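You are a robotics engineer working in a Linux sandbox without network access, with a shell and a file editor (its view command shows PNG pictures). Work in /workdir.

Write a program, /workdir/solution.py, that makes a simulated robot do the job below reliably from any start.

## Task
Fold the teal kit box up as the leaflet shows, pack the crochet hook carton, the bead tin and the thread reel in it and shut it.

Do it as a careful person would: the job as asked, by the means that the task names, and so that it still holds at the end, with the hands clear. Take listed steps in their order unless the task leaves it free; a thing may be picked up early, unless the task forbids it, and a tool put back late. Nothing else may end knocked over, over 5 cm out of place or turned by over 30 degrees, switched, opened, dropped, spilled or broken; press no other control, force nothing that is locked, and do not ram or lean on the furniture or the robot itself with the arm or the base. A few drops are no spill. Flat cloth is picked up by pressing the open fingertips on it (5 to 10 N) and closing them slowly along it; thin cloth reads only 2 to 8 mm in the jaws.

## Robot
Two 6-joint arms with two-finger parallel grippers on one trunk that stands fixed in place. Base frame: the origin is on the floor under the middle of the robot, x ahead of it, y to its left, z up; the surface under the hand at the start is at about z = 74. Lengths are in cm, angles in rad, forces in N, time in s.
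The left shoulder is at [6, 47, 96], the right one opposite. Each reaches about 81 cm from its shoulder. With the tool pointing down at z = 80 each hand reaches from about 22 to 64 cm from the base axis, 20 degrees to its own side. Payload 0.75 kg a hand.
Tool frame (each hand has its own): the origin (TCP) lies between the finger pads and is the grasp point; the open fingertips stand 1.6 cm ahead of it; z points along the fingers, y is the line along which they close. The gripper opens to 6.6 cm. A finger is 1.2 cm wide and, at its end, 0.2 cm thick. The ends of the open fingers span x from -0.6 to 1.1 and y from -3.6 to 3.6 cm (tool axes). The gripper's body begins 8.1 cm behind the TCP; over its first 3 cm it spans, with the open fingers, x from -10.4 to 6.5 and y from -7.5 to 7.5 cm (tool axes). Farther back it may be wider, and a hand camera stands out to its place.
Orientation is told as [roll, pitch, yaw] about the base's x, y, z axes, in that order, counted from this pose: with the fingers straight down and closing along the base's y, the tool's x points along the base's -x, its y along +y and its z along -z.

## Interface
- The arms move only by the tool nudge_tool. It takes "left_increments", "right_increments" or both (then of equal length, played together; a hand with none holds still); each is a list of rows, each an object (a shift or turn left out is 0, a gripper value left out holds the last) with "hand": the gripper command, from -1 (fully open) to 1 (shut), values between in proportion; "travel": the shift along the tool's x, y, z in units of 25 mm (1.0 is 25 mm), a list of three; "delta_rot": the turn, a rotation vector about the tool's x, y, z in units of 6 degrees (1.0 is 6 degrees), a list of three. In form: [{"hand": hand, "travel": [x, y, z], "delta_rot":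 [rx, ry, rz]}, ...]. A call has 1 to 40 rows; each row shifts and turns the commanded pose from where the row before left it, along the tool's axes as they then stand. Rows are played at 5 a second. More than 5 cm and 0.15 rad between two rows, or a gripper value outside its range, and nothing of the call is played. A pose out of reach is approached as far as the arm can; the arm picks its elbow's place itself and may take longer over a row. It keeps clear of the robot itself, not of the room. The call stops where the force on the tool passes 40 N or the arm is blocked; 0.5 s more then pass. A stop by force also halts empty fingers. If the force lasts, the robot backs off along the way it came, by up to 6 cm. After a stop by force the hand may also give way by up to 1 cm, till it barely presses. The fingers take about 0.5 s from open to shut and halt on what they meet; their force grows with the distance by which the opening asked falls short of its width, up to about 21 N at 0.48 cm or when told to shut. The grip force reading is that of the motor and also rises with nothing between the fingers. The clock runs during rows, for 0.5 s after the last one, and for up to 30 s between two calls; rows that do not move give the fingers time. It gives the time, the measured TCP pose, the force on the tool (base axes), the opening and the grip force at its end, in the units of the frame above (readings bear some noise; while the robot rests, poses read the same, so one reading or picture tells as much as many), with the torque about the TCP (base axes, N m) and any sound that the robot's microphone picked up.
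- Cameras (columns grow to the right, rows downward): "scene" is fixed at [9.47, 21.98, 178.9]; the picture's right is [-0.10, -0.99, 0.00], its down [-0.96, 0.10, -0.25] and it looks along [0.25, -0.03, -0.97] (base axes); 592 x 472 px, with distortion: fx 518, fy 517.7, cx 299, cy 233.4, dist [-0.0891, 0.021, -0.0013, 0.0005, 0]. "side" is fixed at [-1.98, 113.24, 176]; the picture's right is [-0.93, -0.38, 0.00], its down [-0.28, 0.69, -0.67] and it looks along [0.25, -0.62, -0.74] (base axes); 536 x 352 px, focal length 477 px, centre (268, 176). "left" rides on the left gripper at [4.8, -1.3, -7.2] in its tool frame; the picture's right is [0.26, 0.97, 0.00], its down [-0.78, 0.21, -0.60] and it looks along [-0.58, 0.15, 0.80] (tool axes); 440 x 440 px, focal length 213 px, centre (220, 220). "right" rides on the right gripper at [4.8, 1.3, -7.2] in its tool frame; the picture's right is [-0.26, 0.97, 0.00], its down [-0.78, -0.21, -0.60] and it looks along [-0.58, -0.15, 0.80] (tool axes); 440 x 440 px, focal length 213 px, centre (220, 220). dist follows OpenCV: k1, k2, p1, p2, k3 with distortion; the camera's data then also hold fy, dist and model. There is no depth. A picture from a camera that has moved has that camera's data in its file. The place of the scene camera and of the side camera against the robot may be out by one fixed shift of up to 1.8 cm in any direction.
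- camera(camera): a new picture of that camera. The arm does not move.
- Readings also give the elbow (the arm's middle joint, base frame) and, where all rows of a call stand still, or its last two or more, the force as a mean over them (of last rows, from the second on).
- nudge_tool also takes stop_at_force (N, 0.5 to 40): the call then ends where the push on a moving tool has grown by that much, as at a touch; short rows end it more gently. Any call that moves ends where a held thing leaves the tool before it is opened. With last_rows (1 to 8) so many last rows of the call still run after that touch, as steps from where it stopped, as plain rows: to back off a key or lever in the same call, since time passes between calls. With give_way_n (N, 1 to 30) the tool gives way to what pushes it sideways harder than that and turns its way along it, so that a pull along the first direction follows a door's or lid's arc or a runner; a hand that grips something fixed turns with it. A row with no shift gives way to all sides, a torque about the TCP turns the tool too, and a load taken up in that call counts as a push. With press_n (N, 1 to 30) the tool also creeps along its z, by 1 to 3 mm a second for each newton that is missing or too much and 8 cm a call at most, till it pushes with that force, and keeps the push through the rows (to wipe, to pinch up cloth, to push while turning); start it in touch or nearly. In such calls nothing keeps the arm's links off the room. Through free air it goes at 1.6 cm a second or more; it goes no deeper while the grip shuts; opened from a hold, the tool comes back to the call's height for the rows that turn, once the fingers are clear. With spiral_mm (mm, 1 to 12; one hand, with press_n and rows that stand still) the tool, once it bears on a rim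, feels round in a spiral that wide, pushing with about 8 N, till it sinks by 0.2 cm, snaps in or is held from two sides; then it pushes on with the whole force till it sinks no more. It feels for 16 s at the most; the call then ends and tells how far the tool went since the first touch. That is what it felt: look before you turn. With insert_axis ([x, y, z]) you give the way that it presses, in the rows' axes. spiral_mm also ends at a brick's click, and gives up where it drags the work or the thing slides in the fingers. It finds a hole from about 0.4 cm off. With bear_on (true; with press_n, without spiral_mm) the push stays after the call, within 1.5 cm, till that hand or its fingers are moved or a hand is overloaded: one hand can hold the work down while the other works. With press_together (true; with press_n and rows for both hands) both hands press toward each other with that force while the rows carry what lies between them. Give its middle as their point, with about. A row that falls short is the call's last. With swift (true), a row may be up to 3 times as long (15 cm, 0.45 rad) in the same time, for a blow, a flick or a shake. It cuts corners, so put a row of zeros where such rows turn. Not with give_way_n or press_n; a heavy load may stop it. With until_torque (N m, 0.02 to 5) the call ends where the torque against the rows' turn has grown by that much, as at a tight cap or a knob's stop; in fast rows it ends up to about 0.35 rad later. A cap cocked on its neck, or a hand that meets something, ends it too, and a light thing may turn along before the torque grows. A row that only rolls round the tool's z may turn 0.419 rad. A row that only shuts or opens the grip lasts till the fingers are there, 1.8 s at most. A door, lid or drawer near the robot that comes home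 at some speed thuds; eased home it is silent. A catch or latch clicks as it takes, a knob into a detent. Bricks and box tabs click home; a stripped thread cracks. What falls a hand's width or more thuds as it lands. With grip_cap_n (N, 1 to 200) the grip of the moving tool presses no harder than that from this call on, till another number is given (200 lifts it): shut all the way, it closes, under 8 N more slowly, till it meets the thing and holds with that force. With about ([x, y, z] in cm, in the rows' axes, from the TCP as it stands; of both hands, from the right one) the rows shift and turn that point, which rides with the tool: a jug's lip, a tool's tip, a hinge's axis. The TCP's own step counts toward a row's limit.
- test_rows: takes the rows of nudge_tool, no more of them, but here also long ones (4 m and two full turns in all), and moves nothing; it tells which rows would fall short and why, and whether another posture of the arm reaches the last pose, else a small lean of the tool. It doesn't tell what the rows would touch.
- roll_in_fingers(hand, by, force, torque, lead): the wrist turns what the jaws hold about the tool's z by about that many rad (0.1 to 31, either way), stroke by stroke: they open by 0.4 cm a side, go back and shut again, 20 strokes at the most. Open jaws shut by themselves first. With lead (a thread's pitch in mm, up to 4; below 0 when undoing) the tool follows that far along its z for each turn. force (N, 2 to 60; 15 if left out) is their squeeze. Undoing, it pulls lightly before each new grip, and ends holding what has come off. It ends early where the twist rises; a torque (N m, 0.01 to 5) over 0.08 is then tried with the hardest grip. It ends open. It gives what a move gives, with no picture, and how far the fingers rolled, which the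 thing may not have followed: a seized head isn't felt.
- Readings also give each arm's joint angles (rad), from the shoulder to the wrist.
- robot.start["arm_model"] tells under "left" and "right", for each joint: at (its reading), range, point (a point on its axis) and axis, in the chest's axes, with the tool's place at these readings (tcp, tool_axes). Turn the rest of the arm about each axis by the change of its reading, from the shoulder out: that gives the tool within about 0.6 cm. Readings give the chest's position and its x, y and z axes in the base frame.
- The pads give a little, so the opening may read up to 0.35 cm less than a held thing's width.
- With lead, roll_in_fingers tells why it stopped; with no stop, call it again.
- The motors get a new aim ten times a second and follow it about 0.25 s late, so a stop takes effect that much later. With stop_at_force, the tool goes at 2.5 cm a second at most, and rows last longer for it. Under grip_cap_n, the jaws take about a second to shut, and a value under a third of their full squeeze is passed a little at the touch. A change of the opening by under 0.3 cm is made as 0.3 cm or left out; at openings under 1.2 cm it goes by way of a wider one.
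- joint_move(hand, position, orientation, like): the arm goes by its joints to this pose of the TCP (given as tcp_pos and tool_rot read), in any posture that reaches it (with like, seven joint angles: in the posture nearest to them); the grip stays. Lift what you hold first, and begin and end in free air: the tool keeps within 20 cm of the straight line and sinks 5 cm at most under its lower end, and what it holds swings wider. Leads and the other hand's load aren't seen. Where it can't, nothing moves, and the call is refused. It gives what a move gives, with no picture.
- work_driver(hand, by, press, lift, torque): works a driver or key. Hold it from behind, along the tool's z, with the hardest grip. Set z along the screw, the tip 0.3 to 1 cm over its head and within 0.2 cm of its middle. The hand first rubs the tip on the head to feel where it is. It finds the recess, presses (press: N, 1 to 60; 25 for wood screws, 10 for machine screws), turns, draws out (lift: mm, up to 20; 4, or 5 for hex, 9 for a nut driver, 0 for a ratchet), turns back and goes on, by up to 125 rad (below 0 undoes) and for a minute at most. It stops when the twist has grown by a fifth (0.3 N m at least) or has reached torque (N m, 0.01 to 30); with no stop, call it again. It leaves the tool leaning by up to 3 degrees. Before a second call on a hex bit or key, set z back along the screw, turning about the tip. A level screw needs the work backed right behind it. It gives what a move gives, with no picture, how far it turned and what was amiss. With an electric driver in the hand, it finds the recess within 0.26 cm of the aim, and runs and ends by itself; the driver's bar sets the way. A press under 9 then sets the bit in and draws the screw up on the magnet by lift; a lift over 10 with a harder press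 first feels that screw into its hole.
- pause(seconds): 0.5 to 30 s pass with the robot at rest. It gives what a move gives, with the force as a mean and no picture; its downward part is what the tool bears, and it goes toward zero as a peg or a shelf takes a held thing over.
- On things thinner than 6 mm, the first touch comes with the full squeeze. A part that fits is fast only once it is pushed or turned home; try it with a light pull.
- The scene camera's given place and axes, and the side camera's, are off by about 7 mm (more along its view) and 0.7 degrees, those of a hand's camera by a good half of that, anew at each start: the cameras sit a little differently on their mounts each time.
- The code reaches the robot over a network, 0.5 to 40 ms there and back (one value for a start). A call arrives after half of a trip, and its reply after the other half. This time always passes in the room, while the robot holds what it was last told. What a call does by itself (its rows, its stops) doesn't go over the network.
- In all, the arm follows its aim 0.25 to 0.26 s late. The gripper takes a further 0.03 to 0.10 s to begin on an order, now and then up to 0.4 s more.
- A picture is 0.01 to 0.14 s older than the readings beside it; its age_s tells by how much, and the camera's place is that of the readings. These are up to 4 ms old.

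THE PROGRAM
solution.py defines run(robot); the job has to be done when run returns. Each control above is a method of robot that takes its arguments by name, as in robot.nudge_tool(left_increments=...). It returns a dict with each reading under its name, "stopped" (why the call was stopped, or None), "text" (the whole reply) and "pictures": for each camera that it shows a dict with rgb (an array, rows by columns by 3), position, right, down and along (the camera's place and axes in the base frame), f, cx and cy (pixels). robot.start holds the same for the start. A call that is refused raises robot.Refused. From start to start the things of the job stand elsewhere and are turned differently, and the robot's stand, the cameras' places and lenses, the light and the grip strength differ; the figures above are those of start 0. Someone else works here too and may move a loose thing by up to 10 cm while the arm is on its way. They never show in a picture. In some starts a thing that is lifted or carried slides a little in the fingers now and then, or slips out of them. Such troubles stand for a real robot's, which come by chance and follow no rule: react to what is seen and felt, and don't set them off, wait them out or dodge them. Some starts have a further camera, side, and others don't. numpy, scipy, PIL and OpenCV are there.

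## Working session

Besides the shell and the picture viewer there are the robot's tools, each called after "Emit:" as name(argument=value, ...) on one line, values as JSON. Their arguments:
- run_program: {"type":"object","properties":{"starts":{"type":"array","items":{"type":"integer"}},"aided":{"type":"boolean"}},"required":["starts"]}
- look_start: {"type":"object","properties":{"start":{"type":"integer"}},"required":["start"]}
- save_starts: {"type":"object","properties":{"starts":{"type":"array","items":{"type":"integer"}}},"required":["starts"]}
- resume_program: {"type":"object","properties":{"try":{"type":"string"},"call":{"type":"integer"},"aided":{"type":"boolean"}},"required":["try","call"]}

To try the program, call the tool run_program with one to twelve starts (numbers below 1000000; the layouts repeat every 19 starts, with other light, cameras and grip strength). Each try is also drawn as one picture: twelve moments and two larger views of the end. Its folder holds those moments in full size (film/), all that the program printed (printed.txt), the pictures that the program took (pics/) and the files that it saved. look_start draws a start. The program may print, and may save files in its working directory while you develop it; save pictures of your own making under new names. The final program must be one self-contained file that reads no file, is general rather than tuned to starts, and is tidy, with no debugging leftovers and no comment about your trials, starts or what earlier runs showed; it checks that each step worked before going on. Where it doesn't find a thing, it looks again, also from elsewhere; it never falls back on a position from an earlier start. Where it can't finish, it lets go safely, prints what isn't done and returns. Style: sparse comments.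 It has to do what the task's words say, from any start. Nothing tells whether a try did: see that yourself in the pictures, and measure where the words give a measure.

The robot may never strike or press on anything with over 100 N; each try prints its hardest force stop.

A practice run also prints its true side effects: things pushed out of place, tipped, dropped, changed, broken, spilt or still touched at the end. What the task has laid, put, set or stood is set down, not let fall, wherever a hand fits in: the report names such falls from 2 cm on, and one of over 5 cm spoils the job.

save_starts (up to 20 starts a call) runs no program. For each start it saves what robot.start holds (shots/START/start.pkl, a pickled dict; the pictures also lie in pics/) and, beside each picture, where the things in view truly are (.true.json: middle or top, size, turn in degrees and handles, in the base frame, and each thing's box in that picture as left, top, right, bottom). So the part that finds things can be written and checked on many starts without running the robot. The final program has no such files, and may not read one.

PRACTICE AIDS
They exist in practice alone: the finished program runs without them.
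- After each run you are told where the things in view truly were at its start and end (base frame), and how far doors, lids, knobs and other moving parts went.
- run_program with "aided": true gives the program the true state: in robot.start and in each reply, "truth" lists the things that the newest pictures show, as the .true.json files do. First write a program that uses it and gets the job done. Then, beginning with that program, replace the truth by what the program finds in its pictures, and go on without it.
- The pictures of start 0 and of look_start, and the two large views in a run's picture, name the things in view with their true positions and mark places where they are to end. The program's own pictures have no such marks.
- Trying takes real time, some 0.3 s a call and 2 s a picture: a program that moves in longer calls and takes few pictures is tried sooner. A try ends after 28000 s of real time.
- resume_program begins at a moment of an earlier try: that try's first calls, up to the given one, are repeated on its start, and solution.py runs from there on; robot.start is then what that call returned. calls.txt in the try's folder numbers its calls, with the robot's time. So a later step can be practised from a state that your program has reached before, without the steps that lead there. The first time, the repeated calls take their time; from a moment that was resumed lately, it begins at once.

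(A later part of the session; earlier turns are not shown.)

```bash
cd /workdir && cat dev.py | head -150; cat x_jam.py
```

```text
# ================================================================ dev layer
import pickle, traceback, glob, time
DEV = dict(resume=None, first=0, last=99, verbose=0)
#OPTS
NAMES={'left side':'near side','right side':'far side','left front ear':'near front ear','right front ear':'far front ear','left back ear':'near back ear','right back ear':'far back ear','front wall':'front','wall top':'top','inner wall':'inner','back wall':'back','lid':'lid','lid flap':'flap','left lid wing':'near wing','right lid wing':'far wing','crochet hook carton':'carton','bead tin':'tin','thread reel':'reel','box':'box'}
def short(k): return {'flap':'fl','front':'fw','back':'bw','inner':'iw'}.get(k) or ''.join(w[0] for w in k.split())
class Spy:
    def __init__(s,robot): s.r=robot; s.start=robot.start; s.Refused=robot.Refused; s.n=0; s.log=[]; s.T={}; s.text=[]; s.job=None; s.tag=''; s.misses=[]; s.looks=[]; s.bias=np.zeros(3); s.take(robot.start)
    def take(s,r):
        for t in r.get('truth') or []:
            k=t['name'].replace('teal kit box ','').replace('teal kit ','')
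            if k in NAMES: s.T[NAMES[k]]=dict(t,n=s.n)
        e=dict(r,n=s.n,tag=s.tag); e.pop('pictures',None); s.log.append(e)
    def say(s,*a): s.text.append('%3d '%s.n+' '.join(map(str,a)))
    def angles(s,fresh=False):
        if 'box' not in s.T: return ''
        b=s.T['box']; return ' '.join('%s=%.0f'%(short(k),s.T[k]['now']) for k in FOLDS if k in s.T and abs(s.T[k]['now'])>.5 and (not fresh or s.T[k]['n']==s.n))+' box %s %s t%s'%(b['centre'],b['yaw'],b['tilt'])
    def nudge_tool(s,**k):
        s.n+=1
        try: r=s.r.nudge_tool(**k)
        except s.Refused as e: s.say('REFUSED',e); raise
        s.take(r); H=s.job.hands; keep=H.reading; H.reading=r; out=''
        for a in SHOULDER:
            if a+'_increments' in k:
                tip=about(UP,-s.job.box['yaw'])@(H.tip(a)-s.job.box.point(0,0)); out+=' %s%d (%.2f %.2f %.2f) g%.2f/%.0f F%s'%(a[0].upper(),len(k[a+'_increments']),*tip,r[a+'_finger_gap'],r[a+'_gripper_force'],np.round(r[a+'_contact_force']).astype(int).tolist())
        H.reading=keep
        extra=[l[:110] for l in r['text'].split('\n') if not l.startswith(('left_','right_','chest','time_s','left joints','right joints','stops so far'))]
        s.say('  .',s.tag,out,s.angles(1),*(['>>']+extra if extra else [])); return r
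    def camera(s,camera):
        s.n+=1; r=s.r.camera(camera=camera); s.take(r)
        s.log[-1].update(camera=camera,data={k:v for k,v in r['pictures'][camera].items() if k!='rgb'},state=s.job.box.state.copy(),balls=[b for a in SHOULDER if a!=camera for b in arm_balls(s.job.hands.pose(a),vec(*s.job.hands.reading[a+'_elbow']),a)],open=camera in SHOULDER and s.job.hands.gap(camera)>6.1,joints=s.job.hands.joints(camera) if camera in SHOULDER else None); return r
    def pause(s,seconds): s.n+=1; r=s.r.pause(seconds=seconds); s.take(r); return r
def traced(cls,name):
    f=getattr(cls,name)
    def g(self,*a,**k):
        old=SPY.tag; SPY.tag=name
        if name not in ('travel','stow'): SPY.say(name,*[np.round(x,1).tolist() if isinstance(x,np.ndarray) else x for x in a if isinstance(x,(str,int,float,np.ndarray,Spot))])
        try: return f(self,*a,**k)
        except Setback as e:
            if not getattr(e,'said',0): SPY.say('SETBACK',name,e); e.said=1; SPY.trouble.append('%d %s: %s'%(SPY.n,name,e))
            raise
        finally: SPY.tag=old
    setattr(cls,name,g)
for c,names in ((Hands,'travel'),(Bench,'slide_box carry find_things drag_blank'),(Folder,'lever_up overbend twist_ear crease_front roll_front_over press_home sweep_ear bear_on_front hold_down bring_lid_over tuck_flap press_lid')):
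    for n in names.split():
        if hasattr(c,n): traced(c,n)
_observe=Tracker.observe; _misfit=Fit.misfit; _trim=Hands.trim
def misfit(self): SPY.quality=q=_misfit(self); return q
def trim(self,hand):
    p,a=self.pose(hand),self.aim[hand]; e=p.p-a.p; r=np.degrees(np.linalg.norm(turn_of(p.R@a.R.T))); SPY.misses.append((SPY.n,hand,*e,r))
    if np.linalg.norm(e)>.6 or r>1.5: SPY.say('  MISS',hand,e.round(2),'%.1f'%r)
    _trim(self,hand)
def observe(self,*pictures):
    loose=[k for k in FOLDS if self.spread(k)>1.8]; SPY.quality=(9,9,9); before=self.state.copy(),self.P.copy(); ok=_observe(self,*pictures); T=SPY.T; e=''; fix=[]
    SPY.looks.append(dict(n=SPY.n,before=before,ok=ok,pictures=[p.number for p in pictures]))
    if 'box' in T:
        true=vec(*T['box']['centre'][:2],T['box']['yaw']); d=self.state[:3]-true
        if self.P[-1,-1]>0: SPY.bias=d*(1,1,0)
        d=d-SPY.bias; e='d(%.2f %.2f %.1f) '%tuple(d)
        if self.P[-1,-1]==0 and DEV.get('net'):
            if np.hypot(*d[:2])>.7 or abs(d[2])>2.5: fix.append('pose')
            fix+=[k for k in FOLDS if k in T and T[k]['n']>SPY.n-4 and self.spread(k)<4.5 and abs(T[k]['now']-self[k])>(16 if 'ear' in k or k in('top','inner') else 9)]
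    SPY.say('  SEE' if ok else '  BLIND',''.join(p.camera[0] for p in pictures),'q%.2f %.2f %.0f'%tuple(SPY.quality),'c%.0f'%self.cost,'(%.1f %.1f %.0f)'%(self['x'],self['y'],self['yaw']),e+' '.join('%s %.0f~%.0f%s'%(short(k),self[k],self.spread(k),'[%.0f]'%T[k]['now'] if k in T else '') for k in loose),'NET '+' '.join(map(short,fix)) if fix and ok else '')
    if fix and ok:
        SPY.trouble.append('%d net %s'%(SPY.n,','.join(map(short,fix))))
        for k,v in zip(('x','y','yaw'),true+SPY.bias): self.expect(k,v,.2)
        for k in fix:
            if k!='pose': self.expect(k,T[k]['now'],1)
    return ok
_picture=Hands.picture
def picture(self,camera): p=_picture(self,camera); p.number=SPY.n; return p
Tracker.observe,Fit.misfit,Hands.trim,Hands.picture=observe,misfit,trim,picture
_note=Bench.note_things
def note(self,picture,names=KINDS,*a):
    shown=_note(self,picture,names,*a); SPY.say('  THINGS',picture.camera[0],*['%s %s h%.0f %s'%(n,self.things[n].xy.round(1),self.things[n].heading,(self.things[n].xy-SPY.T[n]['centre'][:2]).round(1) if n in SPY.T else '') if n in shown else n+' UNSEEN' for n in names]); return shown
Bench.note_things=note
_attempt=Job.attempt
def attempt(self,step):
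    k=[s for _,s in self.STEPS].index(step); H=self.hands; H.robot=None
    SPY.marks[k]=SPY.n,pickle.dumps((self.box.state,self.box.P,self.box.mounts,{n:tuple(s) for n,s in self.things.items()},{a:tuple(w) for a,w in H.command.items()},{a:tuple(w) for a,w in H.aim.items()},H.load,H.lag,H.clear,{k:v for k,v in H.reading.items() if k!='pictures'},SPY.T,SPY.bias)); H.robot=SPY
    if k>DEV['last']: raise KeyboardInterrupt
    SPY.say('==',k,self.STEPS[k][0]); n=SPY.n
    try: return _attempt(self,step)
    finally: SPY.say('-- calls',SPY.n-n,SPY.angles()); SPY.summary.append('%d@%d'%(k,n))
Job.attempt=attempt
def run(robot):
    global SPY
    SPY=Spy(robot); SPY.marks={}; SPY.summary=[]; SPY.trouble=[]; job=SPY.job=Job.__new__(Job); t0=time.time()
    if DEV['resume']:
        H=job.hands=Hands.__new__(Hands); B=job.box=Tracker(); H.robot,H.tracker,H.pressing,H.heard=SPY,B,{},''
        found=[(np.abs(np.array(pickle.loads(b)[9]['left_tcp_pos']+pickle.loads(b)[9]['right_tcp_pos'])-np.r_[robot.start['left_tcp_pos'],robot.start['right_tcp_pos']]).sum()+abs(pickle.loads(b)[9]['time_s']-robot.start['time_s'])/20,k,n,b,f) for f in glob.glob('/workdir/runs/%s/marks.pkl'%DEV['resume']) for k,(n,b) in pickle.load(open(f,'rb')).items() if k==DEV['first']]
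        err,_,SPY.n,blob,f=min(found); print('resumed',f.split('/')[-2],'%.2f'%err)
        B.state,B.P,B.mounts,things,cmd,aim,H.load,H.lag,H.clear,H.reading,SPY.T,SPY.bias=pickle.loads(blob)
        job.things={n:Spot(*s) for n,s in things.items()}; H.command={a:Way(*w) for a,w in cmd.items()}; H.aim={a:Way(*w) for a,w in aim.items()}
    else: job.__init__(SPY)
    try: job.work(DEV['first'])
    except KeyboardInterrupt: pass
    except Exception: print(traceback.format_exc()[-900:])
    finally:
        open('trace.txt','w').write('\n'.join(SPY.text)+'\n'); pickle.dump(SPY.log,open('log.pkl','wb')); pickle.dump(SPY.marks,open('marks.pkl','wb')); pickle.dump((SPY.looks,SPY.misses),open('looks.pkl','wb'))
        print(' '.join(SPY.summary),'calls',SPY.n,'%.0fs'%(time.time()-t0)); print('; '.join(SPY.trouble)[:500]); print(SPY.angles())

def snap(self,tag):
    self.hands.picture('scene'); self.hands.picture('right'); SPY.say('SNAP',tag,' '.join('%s=%.1f'%(short(k),SPY.T[k]['now']) for k in FOLDS if k in SPY.T and SPY.T[k]['n']>=SPY.n-1),SPY.angles().split('box')[-1])
_mv=Hands.move
def mv(self,hand,*way,**o):
    if SPY.tag=='bring_lid_over' and len(way)==5:
        for part in (way[:1],way[1:2],way[2:3],way[3:]):
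            r=_mv(self,hand,*part,**o); snap(SPY.job,'')
        return r
    r=_mv(self,hand,*way,**o)
    if SPY.tag in('bring_lid_over','tuck_flap'): snap(SPY.job,'')
    return r
Hands.move=mv
_shut=Job.shut
def shut(self):
    try: _shut(self)
    except Setback:
        SPY.fails=getattr(SPY,'fails',0)+1
        if SPY.fails>1: raise KeyboardInterrupt
        raise
Job.STEPS=Job.STEPS[:12]+(('shut',shut),)
```

```bash
cd /workdir && for s in 54 59 67 55 56 42 44 57 58 60; do echo "--- $s"; awk '/== 12/,0' runs/064_start$s/trace.txt | grep -v "\. travel" | awk '/ tuck_flap$/{n++} n==1' | head -10 | sed -E 's/ (nw|nfe|nbe|fs|ns|ffe|fbe|t|iw)=[0-9-]+//g' | cut -c1-170 | grep -v BLIND; done
```

```text
--- 54
588 tuck_flap
589   . tuck_flap  R5 (0.03 -12.65 10.83) g4.00/0 F[0, 0, -9] fw=90 bw=90 l=61 fl=67 fw=91 box [39.4, -0.1, 74.1] 1.0 t0
590   . tuck_flap  L3 (0.16 0.95 9.04) g0.00/23 F[-2, 3, 4] fw=90 bw=90 l=67 fl=67 fw=91 box [39.4, -0.1, 74.1] 1.0 t0
592   SEE sr q0.07 0.08 9 c411 (39.1 -0.8 -0) d(-0.09 -0.03 -1.2) bw 87~1[90] l 72~1[67] fl 63~1[67] 
593   . tuck_flap  L1 (0.03 1.00 8.91) g0.00/23 F[-5, 3, 5] fw=90 bw=90 l=67 fl=67 fw=91 box [39.4, -0.1, 74.1] 1.0 t0
594   . tuck_flap  R11 (0.14 -6.73 8.46) g4.00/0 F[-8, -7, 5] fw=90 bw=86 l=73 fl=94 fw=91 box [39.3, 0.3, 74.1] -1.0 t0
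595   . tuck_flap  L5 (0.32 0.60 8.29) g0.00/23 F[-10, 9, 16] R5 (-0.08 -7.82 5.82) g4.00/0 F[1, 2, 5] fw=90 bw=90 l=73 fl=95 fw=91 box [39.5, 0.4, 74.1] -1.0 t0
596   . tuck_flap  R5 (-0.14 -14.34 11.44) g4.00/0 F[10, 6, -8] bw=90 l=73 fl=95 fw=91 box [39.5, 0.4, 74.1] -1.0 t0
597   . tuck_flap  L4 (0.60 0.26 8.29) g0.00/23 F[-12, 12, 23] bw=90 l=73 fl=95 fw=91 box [39.8, 0.1, 74.1] -1.0 t0
598   .   L11 (-0.29 12.94 17.34) g0.00/23 F[10, -7, -4] fw=90 bw=49 l=42 fl=71 fw=91 box [39.4, 0.4, 74.1] -1.0 t0
--- 59
568 tuck_flap
569   . tuck_flap  R5 (-0.04 -12.66 11.04) g4.00/0 F[-1, -2, -7] fw=90 bw=90 l=60 fl=68 fw=89 box [39.5, -0.5, 74.1] -2.0 t0
570   . tuck_flap  L3 (-0.04 0.83 9.01) g0.00/26 F[-4, 4, 5] fw=90 bw=90 l=66 fl=68 fw=89 box [39.5, -0.5, 74.1] -2.0 t0
572   SEE sr q0.05 0.07 7 c411 (38.2 -0.4 -1) d(-0.21 0.05 0.9) bw 88~1[90] l 72~1[67] fl 67~2[68] 
573   . tuck_flap  L1 (-0.05 0.62 8.68) g0.00/26 F[1, -1, -5] fw=90 bw=90 l=68 fl=68 fw=89 box [39.5, -0.5, 74.1] -2.0 t0
574   . tuck_flap  R11 (0.29 -6.76 8.58) g4.00/0 F[-9, -7, 6] fw=90 bw=86 l=74 fl=94 fw=89 box [39.5, 0.0, 74.1] -2.0 t0
575   . tuck_flap  L5 (0.22 0.00 8.17) g0.00/25 F[-12, 10, 14] R5 (0.11 -7.86 6.07) g4.00/0 F[1, 2, 4] fw=90 bw=90 l=73 fl=95 fw=89 box [39.6, 0.0, 74.1] -2.0 t0
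576   . tuck_flap  R5 (0.01 -14.34 11.83) g4.00/0 F[10, 5, -7] fw=90 bw=90 l=73 fl=95 fw=89 box [39.6, 0.0, 74.1] -2.0 t0
577   . tuck_flap  L4 (0.47 -0.30 8.15) g0.00/26 F[-11, 12, 22] bw=90 l=73 fl=95 fw=89 box [39.9, -0.2, 74.1] -2.0 t0
578   .   L11 (-0.21 12.55 17.37) g0.00/26 F[10, -7, -6] fw=90 bw=48 l=41 fl=71 fw=89 box [39.7, -0.1, 74.1] -2.0 t0
--- 67
557 tuck_flap
558   . tuck_flap  R5 (-0.02 -12.75 11.10) g4.00/0 F[-2, -2, -7] fw=90 bw=90 l=59 fl=71 fw=92 box [38.8, -1.4, 74.1] 1.0 t0
559   . tuck_flap  L3 (0.14 1.17 8.78) g0.00/25 F[-6, 7, 5] fw=90 bw=90 l=67 fl=71 fw=92 box [38.8, -1.4, 74.1] 1.0 t0
561   SEE sr q0.05 0.08 6 c381 (38.8 -1.5 1) d(-0.12 -0.13 0.1) bw 87~1[90] l 72~1[67] fl 70~2[71] 
562   . tuck_flap  L1 (0.03 1.30 8.40) g0.00/25 F[4, -3, -2] fw=90 bw=90 l=69 fl=71 fw=92 box [38.8, -1.4, 74.1] 1.0 t0
563   . tuck_flap  R11 (0.20 -6.95 8.43) g4.00/0 F[-8, -8, 5] fw=90 bw=86 l=74 fl=92 fw=92 box [38.8, -1.3, 74.1] 1.0 t0
564   . tuck_flap  L5 (0.29 0.63 7.94) g0.00/25 F[-9, 8, 15] R5 (0.09 -7.86 6.02) g4.00/0 F[3, 3, 4] fw=90 bw=90 l=73 fl=96 fw=92 box [39.1, -1.4, 74.1] 1.0 t0
565   . tuck_flap  R5 (-0.06 -14.29 11.78) g4.00/0 F[10, 5, -7] bw=90 l=73 fl=96 fw=92 box [39.1, -1.5, 74.1] 1.0 t0
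566   . tuck_flap  L4 (0.50 0.34 7.92) g0.00/26 F[-10, 11, 20] bw=90 l=73 fl=96 fw=92 box [39.2, -1.7, 74.1] 1.0 t0
567   .   L11 (-0.22 12.96 17.17) g0.00/26 F[9, -7, -6] fw=90 bw=87 l=77 fl=92 box [39.1, -1.5, 74.1] 1.0 t0
--- 55
549 tuck_flap
550   . tuck_flap  R5 (0.08 -12.75 11.00) g3.99/0 F[-2, -1, -6] fw=90 bw=90 l=61 fl=70 fw=93 box [38.5, -1.1, 74.1] 1.0 t0
551   . tuck_flap  L3 (0.18 0.98 8.93) g0.00/25 F[-4, 5, 5] fw=90 bw=90 l=67 fl=70 fw=93 box [38.5, -1.1, 74.1] 1.0 t0
553   SEE sr q0.06 0.07 8 c455 (39.0 -1.0 1) d(0.16 0.08 0.3) bw 88~1[90] l 73~1[67] fl 67~2[70] 
554   . tuck_flap  L1 (0.20 1.01 8.83) g0.00/26 F[10, -8, -8] fw=90 bw=90 l=67 fl=70 fw=93 box [38.5, -1.1, 74.1] 1.0 t0
555   . tuck_flap  R11 (0.16 -6.91 8.40) g3.99/0 F[-9, -8, 6] fw=90 bw=90 l=67 fl=108 fw=93 box [38.5, -1.1, 74.1] 1.0 t0
556   . tuck_flap  L5 (0.20 0.94 6.67) g0.00/26 F[-7, 6, 6] R5 (0.04 -7.71 6.17) g3.99/0 F[3, 3, 5] fw=90 bw=88 l=86 fl=92 fw=93 box [38.5, -0.9, 74.1] 1.0 t0
557   . tuck_flap  R5 (0.10 -14.27 11.81) g3.99/0 F[9, 6, -6] bw=88 l=86 fl=92 fw=93 box [38.5, -0.9, 74.1] 1.0 t0
558   . tuck_flap  L4 (0.19 0.97 5.49) g0.00/26 F[-8, 8, 6] bw=88 l=94 fl=86 fw=93 box [38.5, -0.9, 74.1] 1.0 t0
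559   .   L11 (-0.11 12.85 17.29) g0.00/26 F[10, -8, -4] fw=90 bw=88 l=94 fl=86 fw=93 box [38.4, -0.8, 74.1] 1.0 t0
--- 56
656 tuck_flap
657   . tuck_flap  R5 (-0.11 -12.29 11.06) g4.00/0 F[0, -1, -7] fw=90 bw=90 l=56 fl=72 fw=91 box [38.6, -0.2, 74.1] 0.0 t0
658   . tuck_flap  L3 (-0.20 1.01 9.36) g0.00/26 F[-6, 7, 5] fw=90 bw=90 l=62 fl=72 fw=91 box [38.6, -0.2, 74.1] 0.0 t0
660   SEE sr q0.09 0.08 15 c443 (38.6 -0.4 -0) d(0.11 0.09 -0.4) bw 85~1[90] l 74~1[62] fl 65~1[72] 
661   . tuck_flap  L1 (-0.18 0.82 9.33) g0.00/26 F[-8, 5, 3] fw=90 bw=90 l=62 fl=72 fw=91 box [38.6, -0.2, 74.1] 0.0 t0
662   . tuck_flap  R11 (0.11 -6.49 8.57) g4.00/0 F[-7, -8, 5] fw=90 bw=90 l=62 fl=113 fw=91 box [38.6, -0.2, 74.1] 0.0 t0
663   . tuck_flap  L5 (-0.03 0.88 7.31) g0.00/26 F[-10, 7, 6] R5 (0.00 -7.53 6.11) g4.00/0 F[1, 3, 4] fw=90 bw=87 l=80 fl=94 fw=91 box [38.7, -0.1, 74.1] 0.0 t0
664   . tuck_flap  R5 (-0.15 -14.08 11.87) g4.00/0 F[8, 5, -7] bw=87 l=80 fl=94 fw=91 box [38.7, -0.1, 74.1] 0.0 t0
665   . tuck_flap  L4 (-0.06 0.85 6.01) g0.00/26 F[-9, 8, 6] bw=88 l=89 fl=90 fw=91 box [38.7, -0.1, 74.1] 0.0 t0
666   .   L11 (-0.20 12.82 18.10) g0.00/26 F[11, -7, -4] fw=90 bw=88 l=90 fl=90 box [38.6, -0.1, 74.1] 0.0 t0
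--- 42
607 tuck_flap
608   . tuck_flap  R5 (0.07 -12.78 11.22) g4.00/0 F[-2, -2, -8] fw=90 bw=90 l=59 fl=69 fw=92 box [38.7, -0.3, 74.1] -1.0 t0
609   . tuck_flap  L3 (-0.26 1.14 8.89) g0.00/25 F[-4, 5, 5] fw=90 bw=90 l=65 fl=69 fw=92 box [38.7, -0.3, 74.1] -1.0 t0
611   SEE sr q0.08 0.10 6 c255 (38.7 -0.7 -1) d(0.18 0.12 -0.1) bw 89~1[90] l 69~1[65] fl 68~1[69] 
612   . tuck_flap  L1 (-0.25 1.22 8.72) g0.00/25 F[-9, 6, 5] fw=90 bw=90 l=66 fl=69 fw=92 box [38.7, -0.3, 74.1] -1.0 t0
613   . tuck_flap  R11 (0.25 -6.83 8.72) g4.00/0 F[-8, -8, 6] fw=90 bw=86 l=72 fl=101 fw=92 box [38.7, -0.3, 74.1] -1.0 t0
614   . tuck_flap  L5 (-0.04 1.14 6.66) g0.00/25 F[-8, 8, 6] R5 (0.07 -7.93 6.11) g4.00/0 F[3, 3, 5] fw=90 bw=87 l=85 fl=92 fw=92 box [38.8, 0.1, 74.1] -2.0 t0
615   . tuck_flap  R5 (-0.14 -14.27 11.93) g4.00/0 F[9, 6, -7] bw=87 l=85 fl=92 fw=92 box [38.8, 0.1, 74.1] -2.0 t0
616   . tuck_flap  L4 (-0.02 1.16 5.53) g0.00/25 F[-7, 8, 6] bw=88 l=93 fl=87 fw=92 box [38.8, 0.1, 74.1] -2.0 t0
617   .   L11 (-0.39 12.97 17.39) g0.00/25 F[11, -7, -5] fw=90 bw=88 l=94 fl=86 box [38.8, 0.1, 74.1] -2.0 t0
--- 44
545 tuck_flap
546   . tuck_flap  R5 (-0.03 -12.65 11.27) g4.00/0 F[-1, -1, -8] fw=90 bw=90 l=60 fl=68 fw=92 box [38.0, -1.3, 74.1] 0.0 t0
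547   . tuck_flap  L3 (-0.15 0.91 8.89) g0.00/26 F[-2, 4, 5] fw=90 bw=90 l=66 fl=68 fw=92 box [38.0, -1.3, 74.1] 0.0 t0
549   SEE sr q0.05 0.09 8 c432 (38.5 -0.7 1) d(0.23 0.35 0.7) fw 85~2[90] t 92~10[95] iw 87~10[84] bw 83~1[90] l 77~1[66] fl 57~1[68] ns 88~2[90] nw 96~3[92] nfe 81~4[90]
550   . tuck_flap  L1 (-0.07 0.50 9.11) g0.00/26 F[9, -8, -7] fw=90 bw=90 l=65 fl=68 fw=92 box [38.0, -1.3, 74.1] 0.0 t0
551   . tuck_flap  R12 (0.09 -6.69 8.90) g4.00/0 F[-9, -8, 4] fw=90 bw=88 l=68 fl=111 fw=92 box [38.0, -1.3, 74.1] 0.0 t0
552   . tuck_flap  L5 (0.07 0.42 6.89) g0.00/26 F[-4, 5, 5] R5 (-0.17 -7.79 6.32) g4.00/0 F[2, 3, 3] fw=90 bw=88 l=84 fl=93 fw=92 box [38.0, -0.7, 74.1] 1.0 t0
553   . tuck_flap  R5 (-0.07 -14.18 12.09) g4.00/0 F[9, 5, -7] bw=88 l=84 fl=93 fw=92 box [38.0, -0.7, 74.1] 1.0 t0
554   . tuck_flap  L4 (-0.12 0.36 5.41) g0.00/26 F[-9, 7, 6] bw=88 l=94 fl=86 fw=92 box [38.0, -0.7, 74.1] 1.0 t0
--- 57
581 tuck_flap
582   . tuck_flap  R5 (0.14 -12.65 11.10) g4.00/0 F[-3, -2, -7] fw=90 bw=90 l=60 fl=65 fw=92 box [38.7, -1.0, 74.1] -2.0 t0
583   . tuck_flap  L3 (-0.00 0.95 8.89) g0.00/20 F[-4, 4, 5] fw=90 bw=90 l=66 fl=65 fw=92 box [38.7, -1.0, 74.1] -2.0 t0
585   SEE sr q0.06 0.08 7 c343 (38.3 -0.7 -2) d(0.31 0.08 0.3) bw 88~1[90] l 71~1[66] fl 64~1[65] 
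586   . tuck_flap  L1 (-0.08 0.91 8.83) g0.00/21 F[-9, 6, 4] fw=90 bw=90 l=66 fl=65 fw=92 box [38.7, -1.0, 74.1] -2.0 t0
587   . tuck_flap  R11 (0.27 -6.77 8.46) g4.00/0 F[-9, -8, 6] fw=90 bw=86 l=72 fl=103 fw=92 box [38.7, -1.0, 74.1] -2.0 t0
588   . tuck_flap  L5 (0.14 0.98 6.71) g0.00/20 F[-6, 6, 5] R5 (0.14 -7.94 5.92) g4.00/0 F[2, 3, 4] fw=90 bw=87 l=85 fl=92 fw=92 box [38.8, -0.6, 74.1] -3.0 t0
589   . tuck_flap  R5 (-0.00 -14.26 11.57) g4.00/0 F[9, 5, -8] bw=87 l=85 fl=92 fw=92 box [38.8, -0.6, 74.1] -3.0 t0
590   . tuck_flap  L4 (0.12 1.00 5.57) g0.00/21 F[-4, 4, 5] bw=88 l=93 fl=87 fw=92 box [38.8, -0.6, 74.1] -3.0 t0
591   .   L11 (-0.36 12.72 17.50) g0.00/20 F[8, -7, -4] fw=90 bw=88 l=94 fl=86 box [38.8, -0.6, 74.1] -3.0 t0
--- 58
531 tuck_flap
532   . tuck_flap  R5 (-0.08 -12.66 10.93) g4.00/0 F[-1, -2, -7] fw=90 bw=90 l=59 fl=64 fw=94 box [38.7, -0.7, 74.1] -1.0 t0
533   . tuck_flap  L3 (0.14 1.20 8.70) g0.00/16 F[-5, 6, 4] fw=90 bw=90 l=66 fl=64 fw=94 box [38.7, -0.7, 74.1] -1.0 t0
535   SEE sr q0.06 0.08 13 c457 (38.8 -0.7 -0) d(0.16 0.04 0.7) bw 88~1[90] l 71~1[66] fl 55~1[64] 
536   . tuck_flap  L1 (0.08 1.20 8.67) g0.00/16 F[-8, 6, 4] fw=90 bw=90 l=67 fl=64 fw=94 box [38.7, -0.7, 74.1] -1.0 t0
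537   . tuck_flap  R11 (0.17 -6.79 8.40) g4.00/0 F[-8, -8, 5] fw=90 bw=86 l=72 fl=106 fw=94 box [38.7, -0.7, 74.1] -1.0 t0
538   . tuck_flap  L5 (0.18 1.20 6.61) g0.00/17 F[-8, 7, 5] R5 (0.06 -7.65 6.25) g4.00/0 F[2, 3, 6] fw=90 bw=87 l=86 fl=92 fw=94 box [38.7, -0.2, 74.1] 0.0 t0
539   . tuck_flap  R5 (-0.18 -14.27 11.55) g4.00/0 F[8, 5, -8] bw=87 l=86 fl=92 fw=94 box [38.7, -0.2, 74.1] 0.0 t0
540   . tuck_flap  L4 (0.18 1.22 5.42) g0.00/16 F[-8, 6, 6] bw=88 l=94 fl=86 fw=94 box [38.7, -0.2, 74.1] 0.0 t0
541   .   L11 (-0.09 12.99 17.43) g0.00/17 F[10, -6, -5] fw=90 bw=88 l=94 fl=86 box [38.7, -0.2, 74.1] 0.0 t0
--- 60
559 tuck_flap
560   . tuck_flap  R5 (0.21 -12.69 10.92) g4.00/0 F[0, 0, -8] fw=90 bw=90 l=60 fl=70 fw=91 box [40.4, -1.3, 74.1] 3.0 t0
561   . tuck_flap  L3 (-0.16 0.94 8.70) g0.00/22 F[-6, 8, 6] fw=90 bw=90 l=67 fl=70 fw=91 box [40.4, -1.3, 74.1] 3.0 t0
563   SEE sr q0.05 0.07 6 c331 (40.4 -1.3 3) d(0.08 0.05 -0.0) bw 88~1[90] l 71~1[67] fl 68~2[70] 
564   . tuck_flap  L1 (-0.25 0.87 8.36) g0.00/21 F[10, -8, -6] fw=90 bw=90 l=69 fl=70 fw=91 box [40.4, -1.3, 74.1] 3.0 t0
565   . tuck_flap  R11 (0.40 -6.76 8.59) g4.00/0 F[-9, -7, 5] fw=90 bw=86 l=74 fl=103 fw=91 box [40.4, -1.2, 74.1] 3.0 t0
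566   . tuck_flap  L5 (-0.15 0.78 6.69) g0.00/22 F[-6, 6, 6] R5 (0.18 -7.75 6.17) g4.00/0 F[2, 2, 5] fw=90 bw=87 l=84 fl=93 fw=91 box [40.4, -1.1, 74.1] 3.0 t0
567   . tuck_flap  R5 (0.17 -14.24 11.38) g4.00/0 F[10, 5, -7] bw=87 l=84 fl=93 fw=91 box [40.4, -1.1, 74.1] 3.0 t0
568   . tuck_flap  L4 (-0.23 0.65 5.57) g0.00/22 F[-5, 6, 6] bw=88 l=92 fl=88 fw=91 box [40.4, -1.1, 74.1] 3.0 t0
569   .   L11 (-0.29 12.70 17.23) g0.00/22 F[10, -8, -6] fw=90 bw=88 l=92 fl=87 fw=91 box [40.4, -1.1, 74.1] 3.0 t0
```

```bash
cd /workdir && ls runs | grep -E "^05[4-9]|^06" | tr '\n' ' '; echo; for d in runs/058_start* runs/059_start*; do echo "--- $d"; awk '/== 12/,0' $d/trace.txt | grep -v "\. travel" | awk '/ tuck_flap$/{n++} n==1' | head -9 | sed -E 's/ (nw|nfe|nbe|fs|ns|ffe|fbe|t|iw)=[0-9-]+//g' | cut -c1-170 | grep -v BLIND; done | head -80
```

```text
054_start7 055_start5 056_start21 056_start22 056_start23 056_start24 056_start25 056_start26 056_start28 056_start32 056_start34 056_start35 056_start36 056_start37 057_start37 058_start37 059_start37 060_start38 060_start39 060_start40 060_start41 060_start43 060_start45 060_start46 060_start47 060_start48 060_start49 060_start50 060_start51 061_start48 062_start48 063_start48 064_start42 064_start44 064_start52 064_start53 064_start54 064_start55 064_start56 064_start57 064_start58 064_start59 064_start60 064_start67 
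--- runs/058_start37
--- runs/059_start37
637 tuck_flap
638   . tuck_flap  R5 (0.00 -12.77 10.87) g4.00/0 F[-1, -1, -7] fw=90 bw=85 l=61 fl=76 fw=93 box [39.0, -2.0, 74.1] -2.0 t0
639   . tuck_flap  L3 (-0.04 0.78 9.19) g0.00/26 F[-7, 6, 4] fw=90 bw=86 l=67 fl=76 fw=93 box [39.0, -2.0, 74.1] -2.0 t0
641   SEE sr q0.08 0.01 13 c337 (39.0 -2.2 -2) d(0.08 -0.01 0.1) bw 84~1[86] l 68~1[67] fl 79~2[76] 
642   . tuck_flap  R9 (0.09 -6.76 8.50) g4.00/0 F[-7, -6, 6] fw=90 bw=86 l=67 fl=100 fw=93 box [39.0, -2.0, 74.1] -2.0 t0
643   . tuck_flap  L5 (0.08 0.81 6.95) g0.00/26 F[-10, 10, 6] R5 (-0.05 -7.85 5.98) g4.00/0 F[0, 1, 4] fw=90 bw=87 l=83 fl=93 fw=93 box [39.1, -2.0, 74.1] -2.0 t0
644   . tuck_flap  R5 (-0.49 -14.21 11.58) g4.00/0 F[8, 6, -8] bw=87 l=84 fl=93 fw=93 box [39.1, -2.0, 74.1] -2.0 t0
645   . tuck_flap  L4 (0.03 0.83 5.85) g0.00/25 F[-8, 7, 6] bw=88 l=91 fl=89 fw=93 box [39.1, -2.0, 74.1] -2.0 t0
646   .   L11 (-0.10 12.95 17.58) g0.00/26 F[11, -7, -5] fw=90 bw=88 l=91 fl=88 fw=93 box [39.0, -2.0, 74.1] -2.0 t0
```

```bash
cd /workdir && for d in runs/056_start* runs/064_start* runs/060_start*; do echo -n "${d#runs/} : "; awk '/== 9/,/== 10/' $d/trace.txt | grep -E "^ *[0-9]+ (lever_up|overbend)|SEE" | sed -E 's/.*(lever_up|overbend) flap ?([0-9.]*).*/\1\2/; s/.*SEE.* fl ([0-9-]+)~[0-9]+(\[[0-9-]+\])?.*/\1\2/; s/lever_up/L/; s/overbend/O/' | grep -v SEE | tr '\n' ' ' | cut -c1-170; echo; done
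```

```text
056_start21 : L 12[20] L 81[80] 

056_start22 : L -2[3] -2[3] L 17[24] L 79[78] 

056_start23 : L 13[22] 14[22] L 78[79] 

056_start24 : L -1[1] L 17[22] 17[22] L 79[78] 

056_start25 : L -1[1] L 13[23] L 81[81] 

056_start26 : 
056_start28 : L 10[21] 10[21] L 10[21] L 29[39] L 78[80] 

056_start32 : L 13[23] L 78[79] 

056_start34 : L 8[21] 9[21] L 35[44] L 80[80] 

056_start35 : L -1[3] -1[3] L 15[23] L 79[80] 

056_start36 : L 11[21] 11[21] L 80[79] 

056_start37 : L -4[1] L 13[22] L 83[84] 

064_start42 : L -2[1] L 14[23] L 68[70] 

064_start44 : L 3[8] L 19[27] 19[27] L 70[70] 

064_start52 : 
064_start53 : L 6[11] L 21[30] 21[30] L 60[63] O2.8 64[66] 

064_start54 : L 12[23] L 67[70] 

064_start55 : L -4[1] L 7[24] L 20[38] 20[38] L 70[73] 

064_start56 : L -3[0] L 2[7] L 14[26] 14[26] L 64[65] O2.8 71[72] 

064_start57 : L 10[22] L 23[37] 24[37] L 64[66] O2.8 66[67] 

064_start58 : L 13[22] L 65[66] 

064_start59 : L -1[2] L 18[24] L 68[70] 

064_start60 : L 12[22] L 72[73] 

064_start67 : L 9[21] L 31[38] L 64[66] O2.8 70[72] 

060_start38 : L -2 L 14 L 79 

060_start39 : L -4 L -4 L 14 L 80 

060_start40 : L 12 L 38 L 81 

060_start41 : L 10 L 79 

060_start43 : L -0 L 18 L 77 

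060_start45 : L -3 L 11 L 77 

060_start46 : L 9 L 26 27 L 78 

060_start47 : L 11 L 76 

060_start48 : L -4 L 12 L 76 O1.6 90 

060_start49 : L -5 L 10 L 81 

060_start50 : L -5 L 14 L 79 

060_start51 : L -4 L 12 L 28 28 L 78 
```

```bash
cd /workdir && for d in runs/056_start*; do echo "--- $d"; awk '/== 12/,0' $d/trace.txt | grep -v "\. travel" | awk '/ tuck_flap$/{n++} n==1' | head -9 | sed -E 's/ (nw|nfe|nbe|fs|ns|ffe|fbe|t|iw|fw)=[0-9-]+//g' | cut -c1-150 | grep -E "L3 |R9|R1[0-9]|L5"; done | head -60; cat src/h_job.py
```

```text
--- runs/056_start21
567   . tuck_flap  L3 (-0.26 0.97 8.96) g0.00/18 F[-6, 6, 5] bw=90 l=66 fl=81 box [39.8, -0.9, 74.1] -1.0 t0
570   . tuck_flap  R11 (0.10 -6.84 8.66) g4.00/0 F[-8, -8, 5] bw=90 l=66 fl=110 box [39.8, -0.9, 74.1] -1.0 t0
571   . tuck_flap  L5 (-0.22 1.00 6.85) g0.00/18 F[-6, 5, 5] R5 (-0.11 -7.77 6.16) g4.00/0 F[3, 2, 5] bw=87 l=84 fl=93 box [39.8, -0.8, 74.1] -1.0 t0
--- runs/056_start22
582   . tuck_flap  L3 (0.10 0.97 8.93) g0.00/26 F[-4, 4, 5] bw=90 l=66 fl=78 box [40.0, -1.6, 74.1] 2.0 t0
585   . tuck_flap  R11 (-0.00 -6.66 8.49) g3.99/0 F[-8, -8, 4] bw=90 l=66 fl=113 box [40.0, -1.6, 74.1] 2.0 t0
586   . tuck_flap  L5 (0.05 1.18 6.59) g0.00/26 F[-9, 9, 6] R5 (-0.11 -7.62 6.09) g3.99/0 F[2, 2, 6] bw=88 l=85 fl=93 box [39.9, -1.3, 74.1] 2.0 t0
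--- runs/056_start23
587   . tuck_flap  L3 (-0.34 1.06 9.06) g0.00/25 F[-3, 3, 5] bw=90 l=65 fl=78 box [39.2, -1.0, 74.1] 1.0 t0
590   . tuck_flap  R11 (0.26 -6.49 8.62) g4.00/0 F[-9, -7, 5] bw=90 l=66 fl=116 box [39.2, -1.0, 74.1] 1.0 t0
591   . tuck_flap  L5 (-0.32 1.09 6.82) g0.00/26 F[-7, 6, 7] R5 (0.08 -7.53 6.25) g4.00/0 F[2, 3, 2] bw=88 l=84 fl=93 box [39.1, -0.7, 74.1] 1.0 t0
--- runs/056_start24
548   . tuck_flap  L3 (0.07 0.94 8.77) g0.00/23 F[-6, 6, 5] bw=90 l=67 fl=78 box [39.5, -0.8, 74.1] 1.0 t0
551   . tuck_flap  R11 (0.06 -6.71 8.59) g3.99/0 F[-9, -8, 6] bw=90 l=68 fl=111 box [39.5, -0.8, 74.1] 1.0 t0
552   . tuck_flap  L5 (0.18 1.05 6.67) g0.00/23 F[-7, 5, 6] R5 (-0.08 -7.69 6.13) g3.99/0 F[3, 3, 5] bw=88 l=85 fl=93 box [39.6, -0.6, 74.1] 2.0 t0
--- runs/056_start25
649   . tuck_flap  L3 (0.10 0.97 8.72) g0.00/24 F[-7, 8, 5] bw=90 l=67 fl=81 box [38.0, -1.2, 74.1] -1.0 t0
652   . tuck_flap  R11 (0.39 -6.69 8.70) g4.00/0 F[-7, -8, 5] bw=90 l=67 fl=113 box [38.0, -1.2, 74.1] -1.0 t0
653   . tuck_flap  L5 (0.27 1.13 6.78) g0.00/23 F[-7, 6, 6] R5 (0.09 -7.78 6.34) g4.00/0 F[3, 3, 5] bw=87 l=83 fl=93 box [38.0, -1.2, 74.1] -1.0 t0
--- runs/056_start26
--- runs/056_start28
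697   . tuck_flap  L3 (0.17 0.99 8.70) g0.00/17 F[-5, 4, 5] bw=90 l=68 fl=78 box [39.8, -0.2, 74.1] 1.0 t0
700   . tuck_flap  R11 (0.08 -6.61 8.42) g4.00/0 F[-9, -8, 4] bw=90 l=69 fl=115 box [39.8, -0.2, 74.1] 1.0 t0
701   . tuck_flap  L5 (0.27 1.20 6.41) g0.00/17 F[-6, 6, 7] R5 (-0.08 -7.61 6.03) g4.00/0 F[2, 2, 5] bw=88 l=87 fl=92 box [39.9, 0.2, 74.1] 1.0 t0
--- runs/056_start32
628   . tuck_flap  L3 (0.25 0.81 9.19) g0.00/25 F[1, 0, 4] bw=90 l=65 fl=79 box [38.1, -1.0, 74.1] 1.0 t0
631   . tuck_flap  R11 (-0.10 -6.57 8.46) g4.02/0 F[-8, -7, 5] bw=90 l=66 fl=116 box [38.2, -1.0, 74.1] 1.0 t0
632   . tuck_flap  L5 (0.14 1.03 6.96) g0.00/25 F[-9, 7, 6] R5 (-0.26 -7.48 6.07) g4.02/0 F[2, 2, 5] bw=87 l=84 fl=93 box [38.1, -0.6, 74.1] 1.0 t0
--- runs/056_start34
646   . tuck_flap  L3 (0.08 1.04 9.20) g0.00/15 F[-1, 1, 4] bw=90 l=63 fl=80 box [38.6, -0.8, 74.1] -1.0 t0
649   . tuck_flap  R11 (0.30 -6.84 8.44) g3.99/0 F[-8, -8, 5] bw=90 l=64 fl=108 box [38.6, -0.8, 74.1] -1.0 t0
650   . tuck_flap  L5 (0.07 1.21 6.93) g0.00/14 F[-4, 5, 5] R5 (0.17 -7.97 5.98) g3.99/0 F[2, 3, 4] bw=87 l=82 fl=93 box [38.6, -0.7, 74.1] -1.0 t0
--- runs/056_start35
497   . tuck_flap  L3 (0.06 1.12 8.95) g0.00/21 F[-5, 6, 5] bw=90 l=67 fl=80 box [39.3, -0.5, 74.1] 0.0 t0
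500   . tuck_flap  R11 (0.02 -6.94 8.54) g3.99/0 F[-7, -8, 5] bw=90 l=67 fl=112 box [39.3, -0.5, 74.1] 0.0 t0
501   . tuck_flap  L5 (0.29 1.21 6.83) g0.00/21 F[-6, 4, 6] R5 (-0.10 -7.88 6.11) g3.99/0 F[3, 3, 6] bw=87 l=85 fl=92 box [39.4, -0.4, 74.1] 0.0 t0
--- runs/056_start36
679   . tuck_flap  L3 (-0.10 1.18 9.10) g0.00/20 F[-4, 4, 5] bw=90 l=65 fl=79 box [39.1, -2.0, 74.1] 0.0 t0
682   . tuck_flap  R11 (-0.19 -6.59 8.71) g4.00/0 F[-8, -8, 4] bw=90 l=65 fl=114 box [39.1, -2.0, 74.1] 0.0 t0
683   . tuck_flap  L5 (-0.07 1.28 6.90) g0.00/21 F[-5, 5, 5] R5 (-0.18 -7.58 6.16) g4.00/0 F[3, 3, 4] bw=87 l=84 fl=93 box [39.1, -1.9, 74.1] 0.0 t0
--- runs/056_start37
614   . tuck_flap  L3 (-0.13 0.98 9.24) g0.00/24 F[-6, 6, 6] bw=90 l=64 fl=81 box [38.8, -0.4, 74.1] 1.0 t0
617   . tuck_flap  R11 (0.47 -6.53 8.55) g4.00/0 F[-7, -8, 5] bw=90 l=64 fl=110 box [38.8, -0.4, 74.1] 1.0 t0
618   . tuck_flap  L5 (0.10 1.10 7.02) g0.00/24 F[-10, 8, 6] R5 (0.33 -7.58 6.06) g4.00/0 F[2, 2, 4] bw=88 l=82 fl=94 box [38.8, -0.3, 74.1] 1.0 t0
# ---------------------------------------------------------------- the job

PACKED = {'tin': (-3.8, -2), 'reel': (3.8, -2.2), 'carton': (0, 3.5)}


class Job(Folder):
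    def make_room(self):
        self.clear_way(FOLDING_PLACE)

    def fold_sides(self):
        box = self.box
        if max(box['near side'], box['far side']) < 10 and (box['x'] > 42.5 or self.crease('near side').pitch > 10):
            self.watch()
            self.drag_blank(FOLDING_PLACE + (2, 0))
        for name in sorted(('near side', 'far side'), reverse=box.point(-8.6, 1)[0] > 30):
            self.fold_flap(name, 86, FOLDING_PLACE)

    def crease_inner_wall(self):
        self.fold_flap('inner', 20.5, FOLDING_PLACE)

    def make_room_in_front(self):
        self.clear_way(PACKING_PLACE)

    def fold_wings(self):
        self.fold_flap('far wing', 89.5, PACKING_PLACE, 1.4)
        # farther out, so that the press on the near wing falls on the table and the hand clears the robot
        place = PACKING_PLACE + (2.6, 0)
        self.slide_box(place, 1)
        self.fold_flap('near wing', 89.5, place, 1.4)

    def fold_lid_flap(self):
        # no farther than need be: its spring holds the lid shut
        self.fold_flap('flap', 64, PACKING_PLACE, 2.8)

    def place_of(self, name):
        return Spot(self.box.point(*PACKED[name])[:2], self.box['yaw'])

    def is_packed(self, name):
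        """Whether a thing lies in its place, clear of where the flap and the wings come down."""
        spot, place = self.things[name], self.place_of(name)
        off = np.abs((spot.xy - place.xy) @ about(UP, place.heading)[:2, :2])
        if name == 'carton':
            return (off < (.7, 1.3)).all() and abs(sin(spot.heading - place.heading)) < .18
        return (off < 1.2).all()

    def put_in(self, name):
        if self.reach('right', self.things[name].xy) > 61 and self.grip('right', name, self.place_of(name))[0] < -1.5:
            spot = self.spot_at_hand(name, WORKING_ROOM[1:2], self.others(name))
            if spot:
                self.carry('right', name, spot)
        self.carry('right', name, self.place_of(name), in_box=True)

    def pack(self):
        for _ in range(10):
            self.hands.stow('left')
            self.box.jostle(.5, 1.5)
            self.inspect('right', 0, 0)
            unseen = set(PACKED) - self.note_things(self.hands.picture('right'), PACKED, .2)
            for name in filter(self.is_packed, unseen):
                self.look_closely('right', name)
            loose = [name for name in PACKED if not self.is_packed(name)]
            if not loose:
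                return
            try:
                self.put_in(loose[0])
            except Setback:
                self.let_go()
        raise Setback('the things are not all in the box')

    STEPS = (('find the blank', Bench.calibrate), ('make room', make_room), ('fold the sides', fold_sides),
             ('crease the inner wall', crease_inner_wall), ('make room in front', make_room_in_front),
             ('fold the front ears', Folder.fold_front_ears), ('lock the front wall', Folder.fold_front),
             ('fold the back ears', Folder.fold_back_ears), ('fold the wings', fold_wings), ('fold the flap', fold_lid_flap),
             ('raise the back wall', Folder.crease_back), ('pack the things', pack), ('shut the lid', Folder.shut))

    def let_go(self):
        """Opens both hands where they are and lifts them clear."""
        hands = self.hands
        hands.pressing.clear()
        for hand in SHOULDER:
            try:
                here = hands.pose(hand)._replace(gap=min(OPEN, hands.gap(hand) + 1.5))
                hands.move(hand, here, here, raised(hand, here, 10), cap=200)
            except (Setback, hands.robot.Refused):
                hands.resync(hand)

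    def attempt(self, step):
        for tries_left in range(4, -1, -1):
            try:
                return step(self)
            except (Setback, self.hands.robot.Refused) as trouble:
                if not tries_left:
                    raise Failure(trouble)
                self.let_go()

    def work(self, first=0):
        for n, (_, step) in list(enumerate(self.STEPS))[first:]:
            try:
                self.attempt(step)
            except Failure as trouble:
                print(f'Stopped, as {trouble}. Not done: {", ".join(name for name, _ in self.STEPS[n:])}.')
                self.let_go()
                break
        try:
            self.stow_both()
        except (Setback, self.hands.robot.Refused) as trouble:
            print(f'The hands are not stowed: {trouble}.')


def run(robot):
    Job(robot).work()
```

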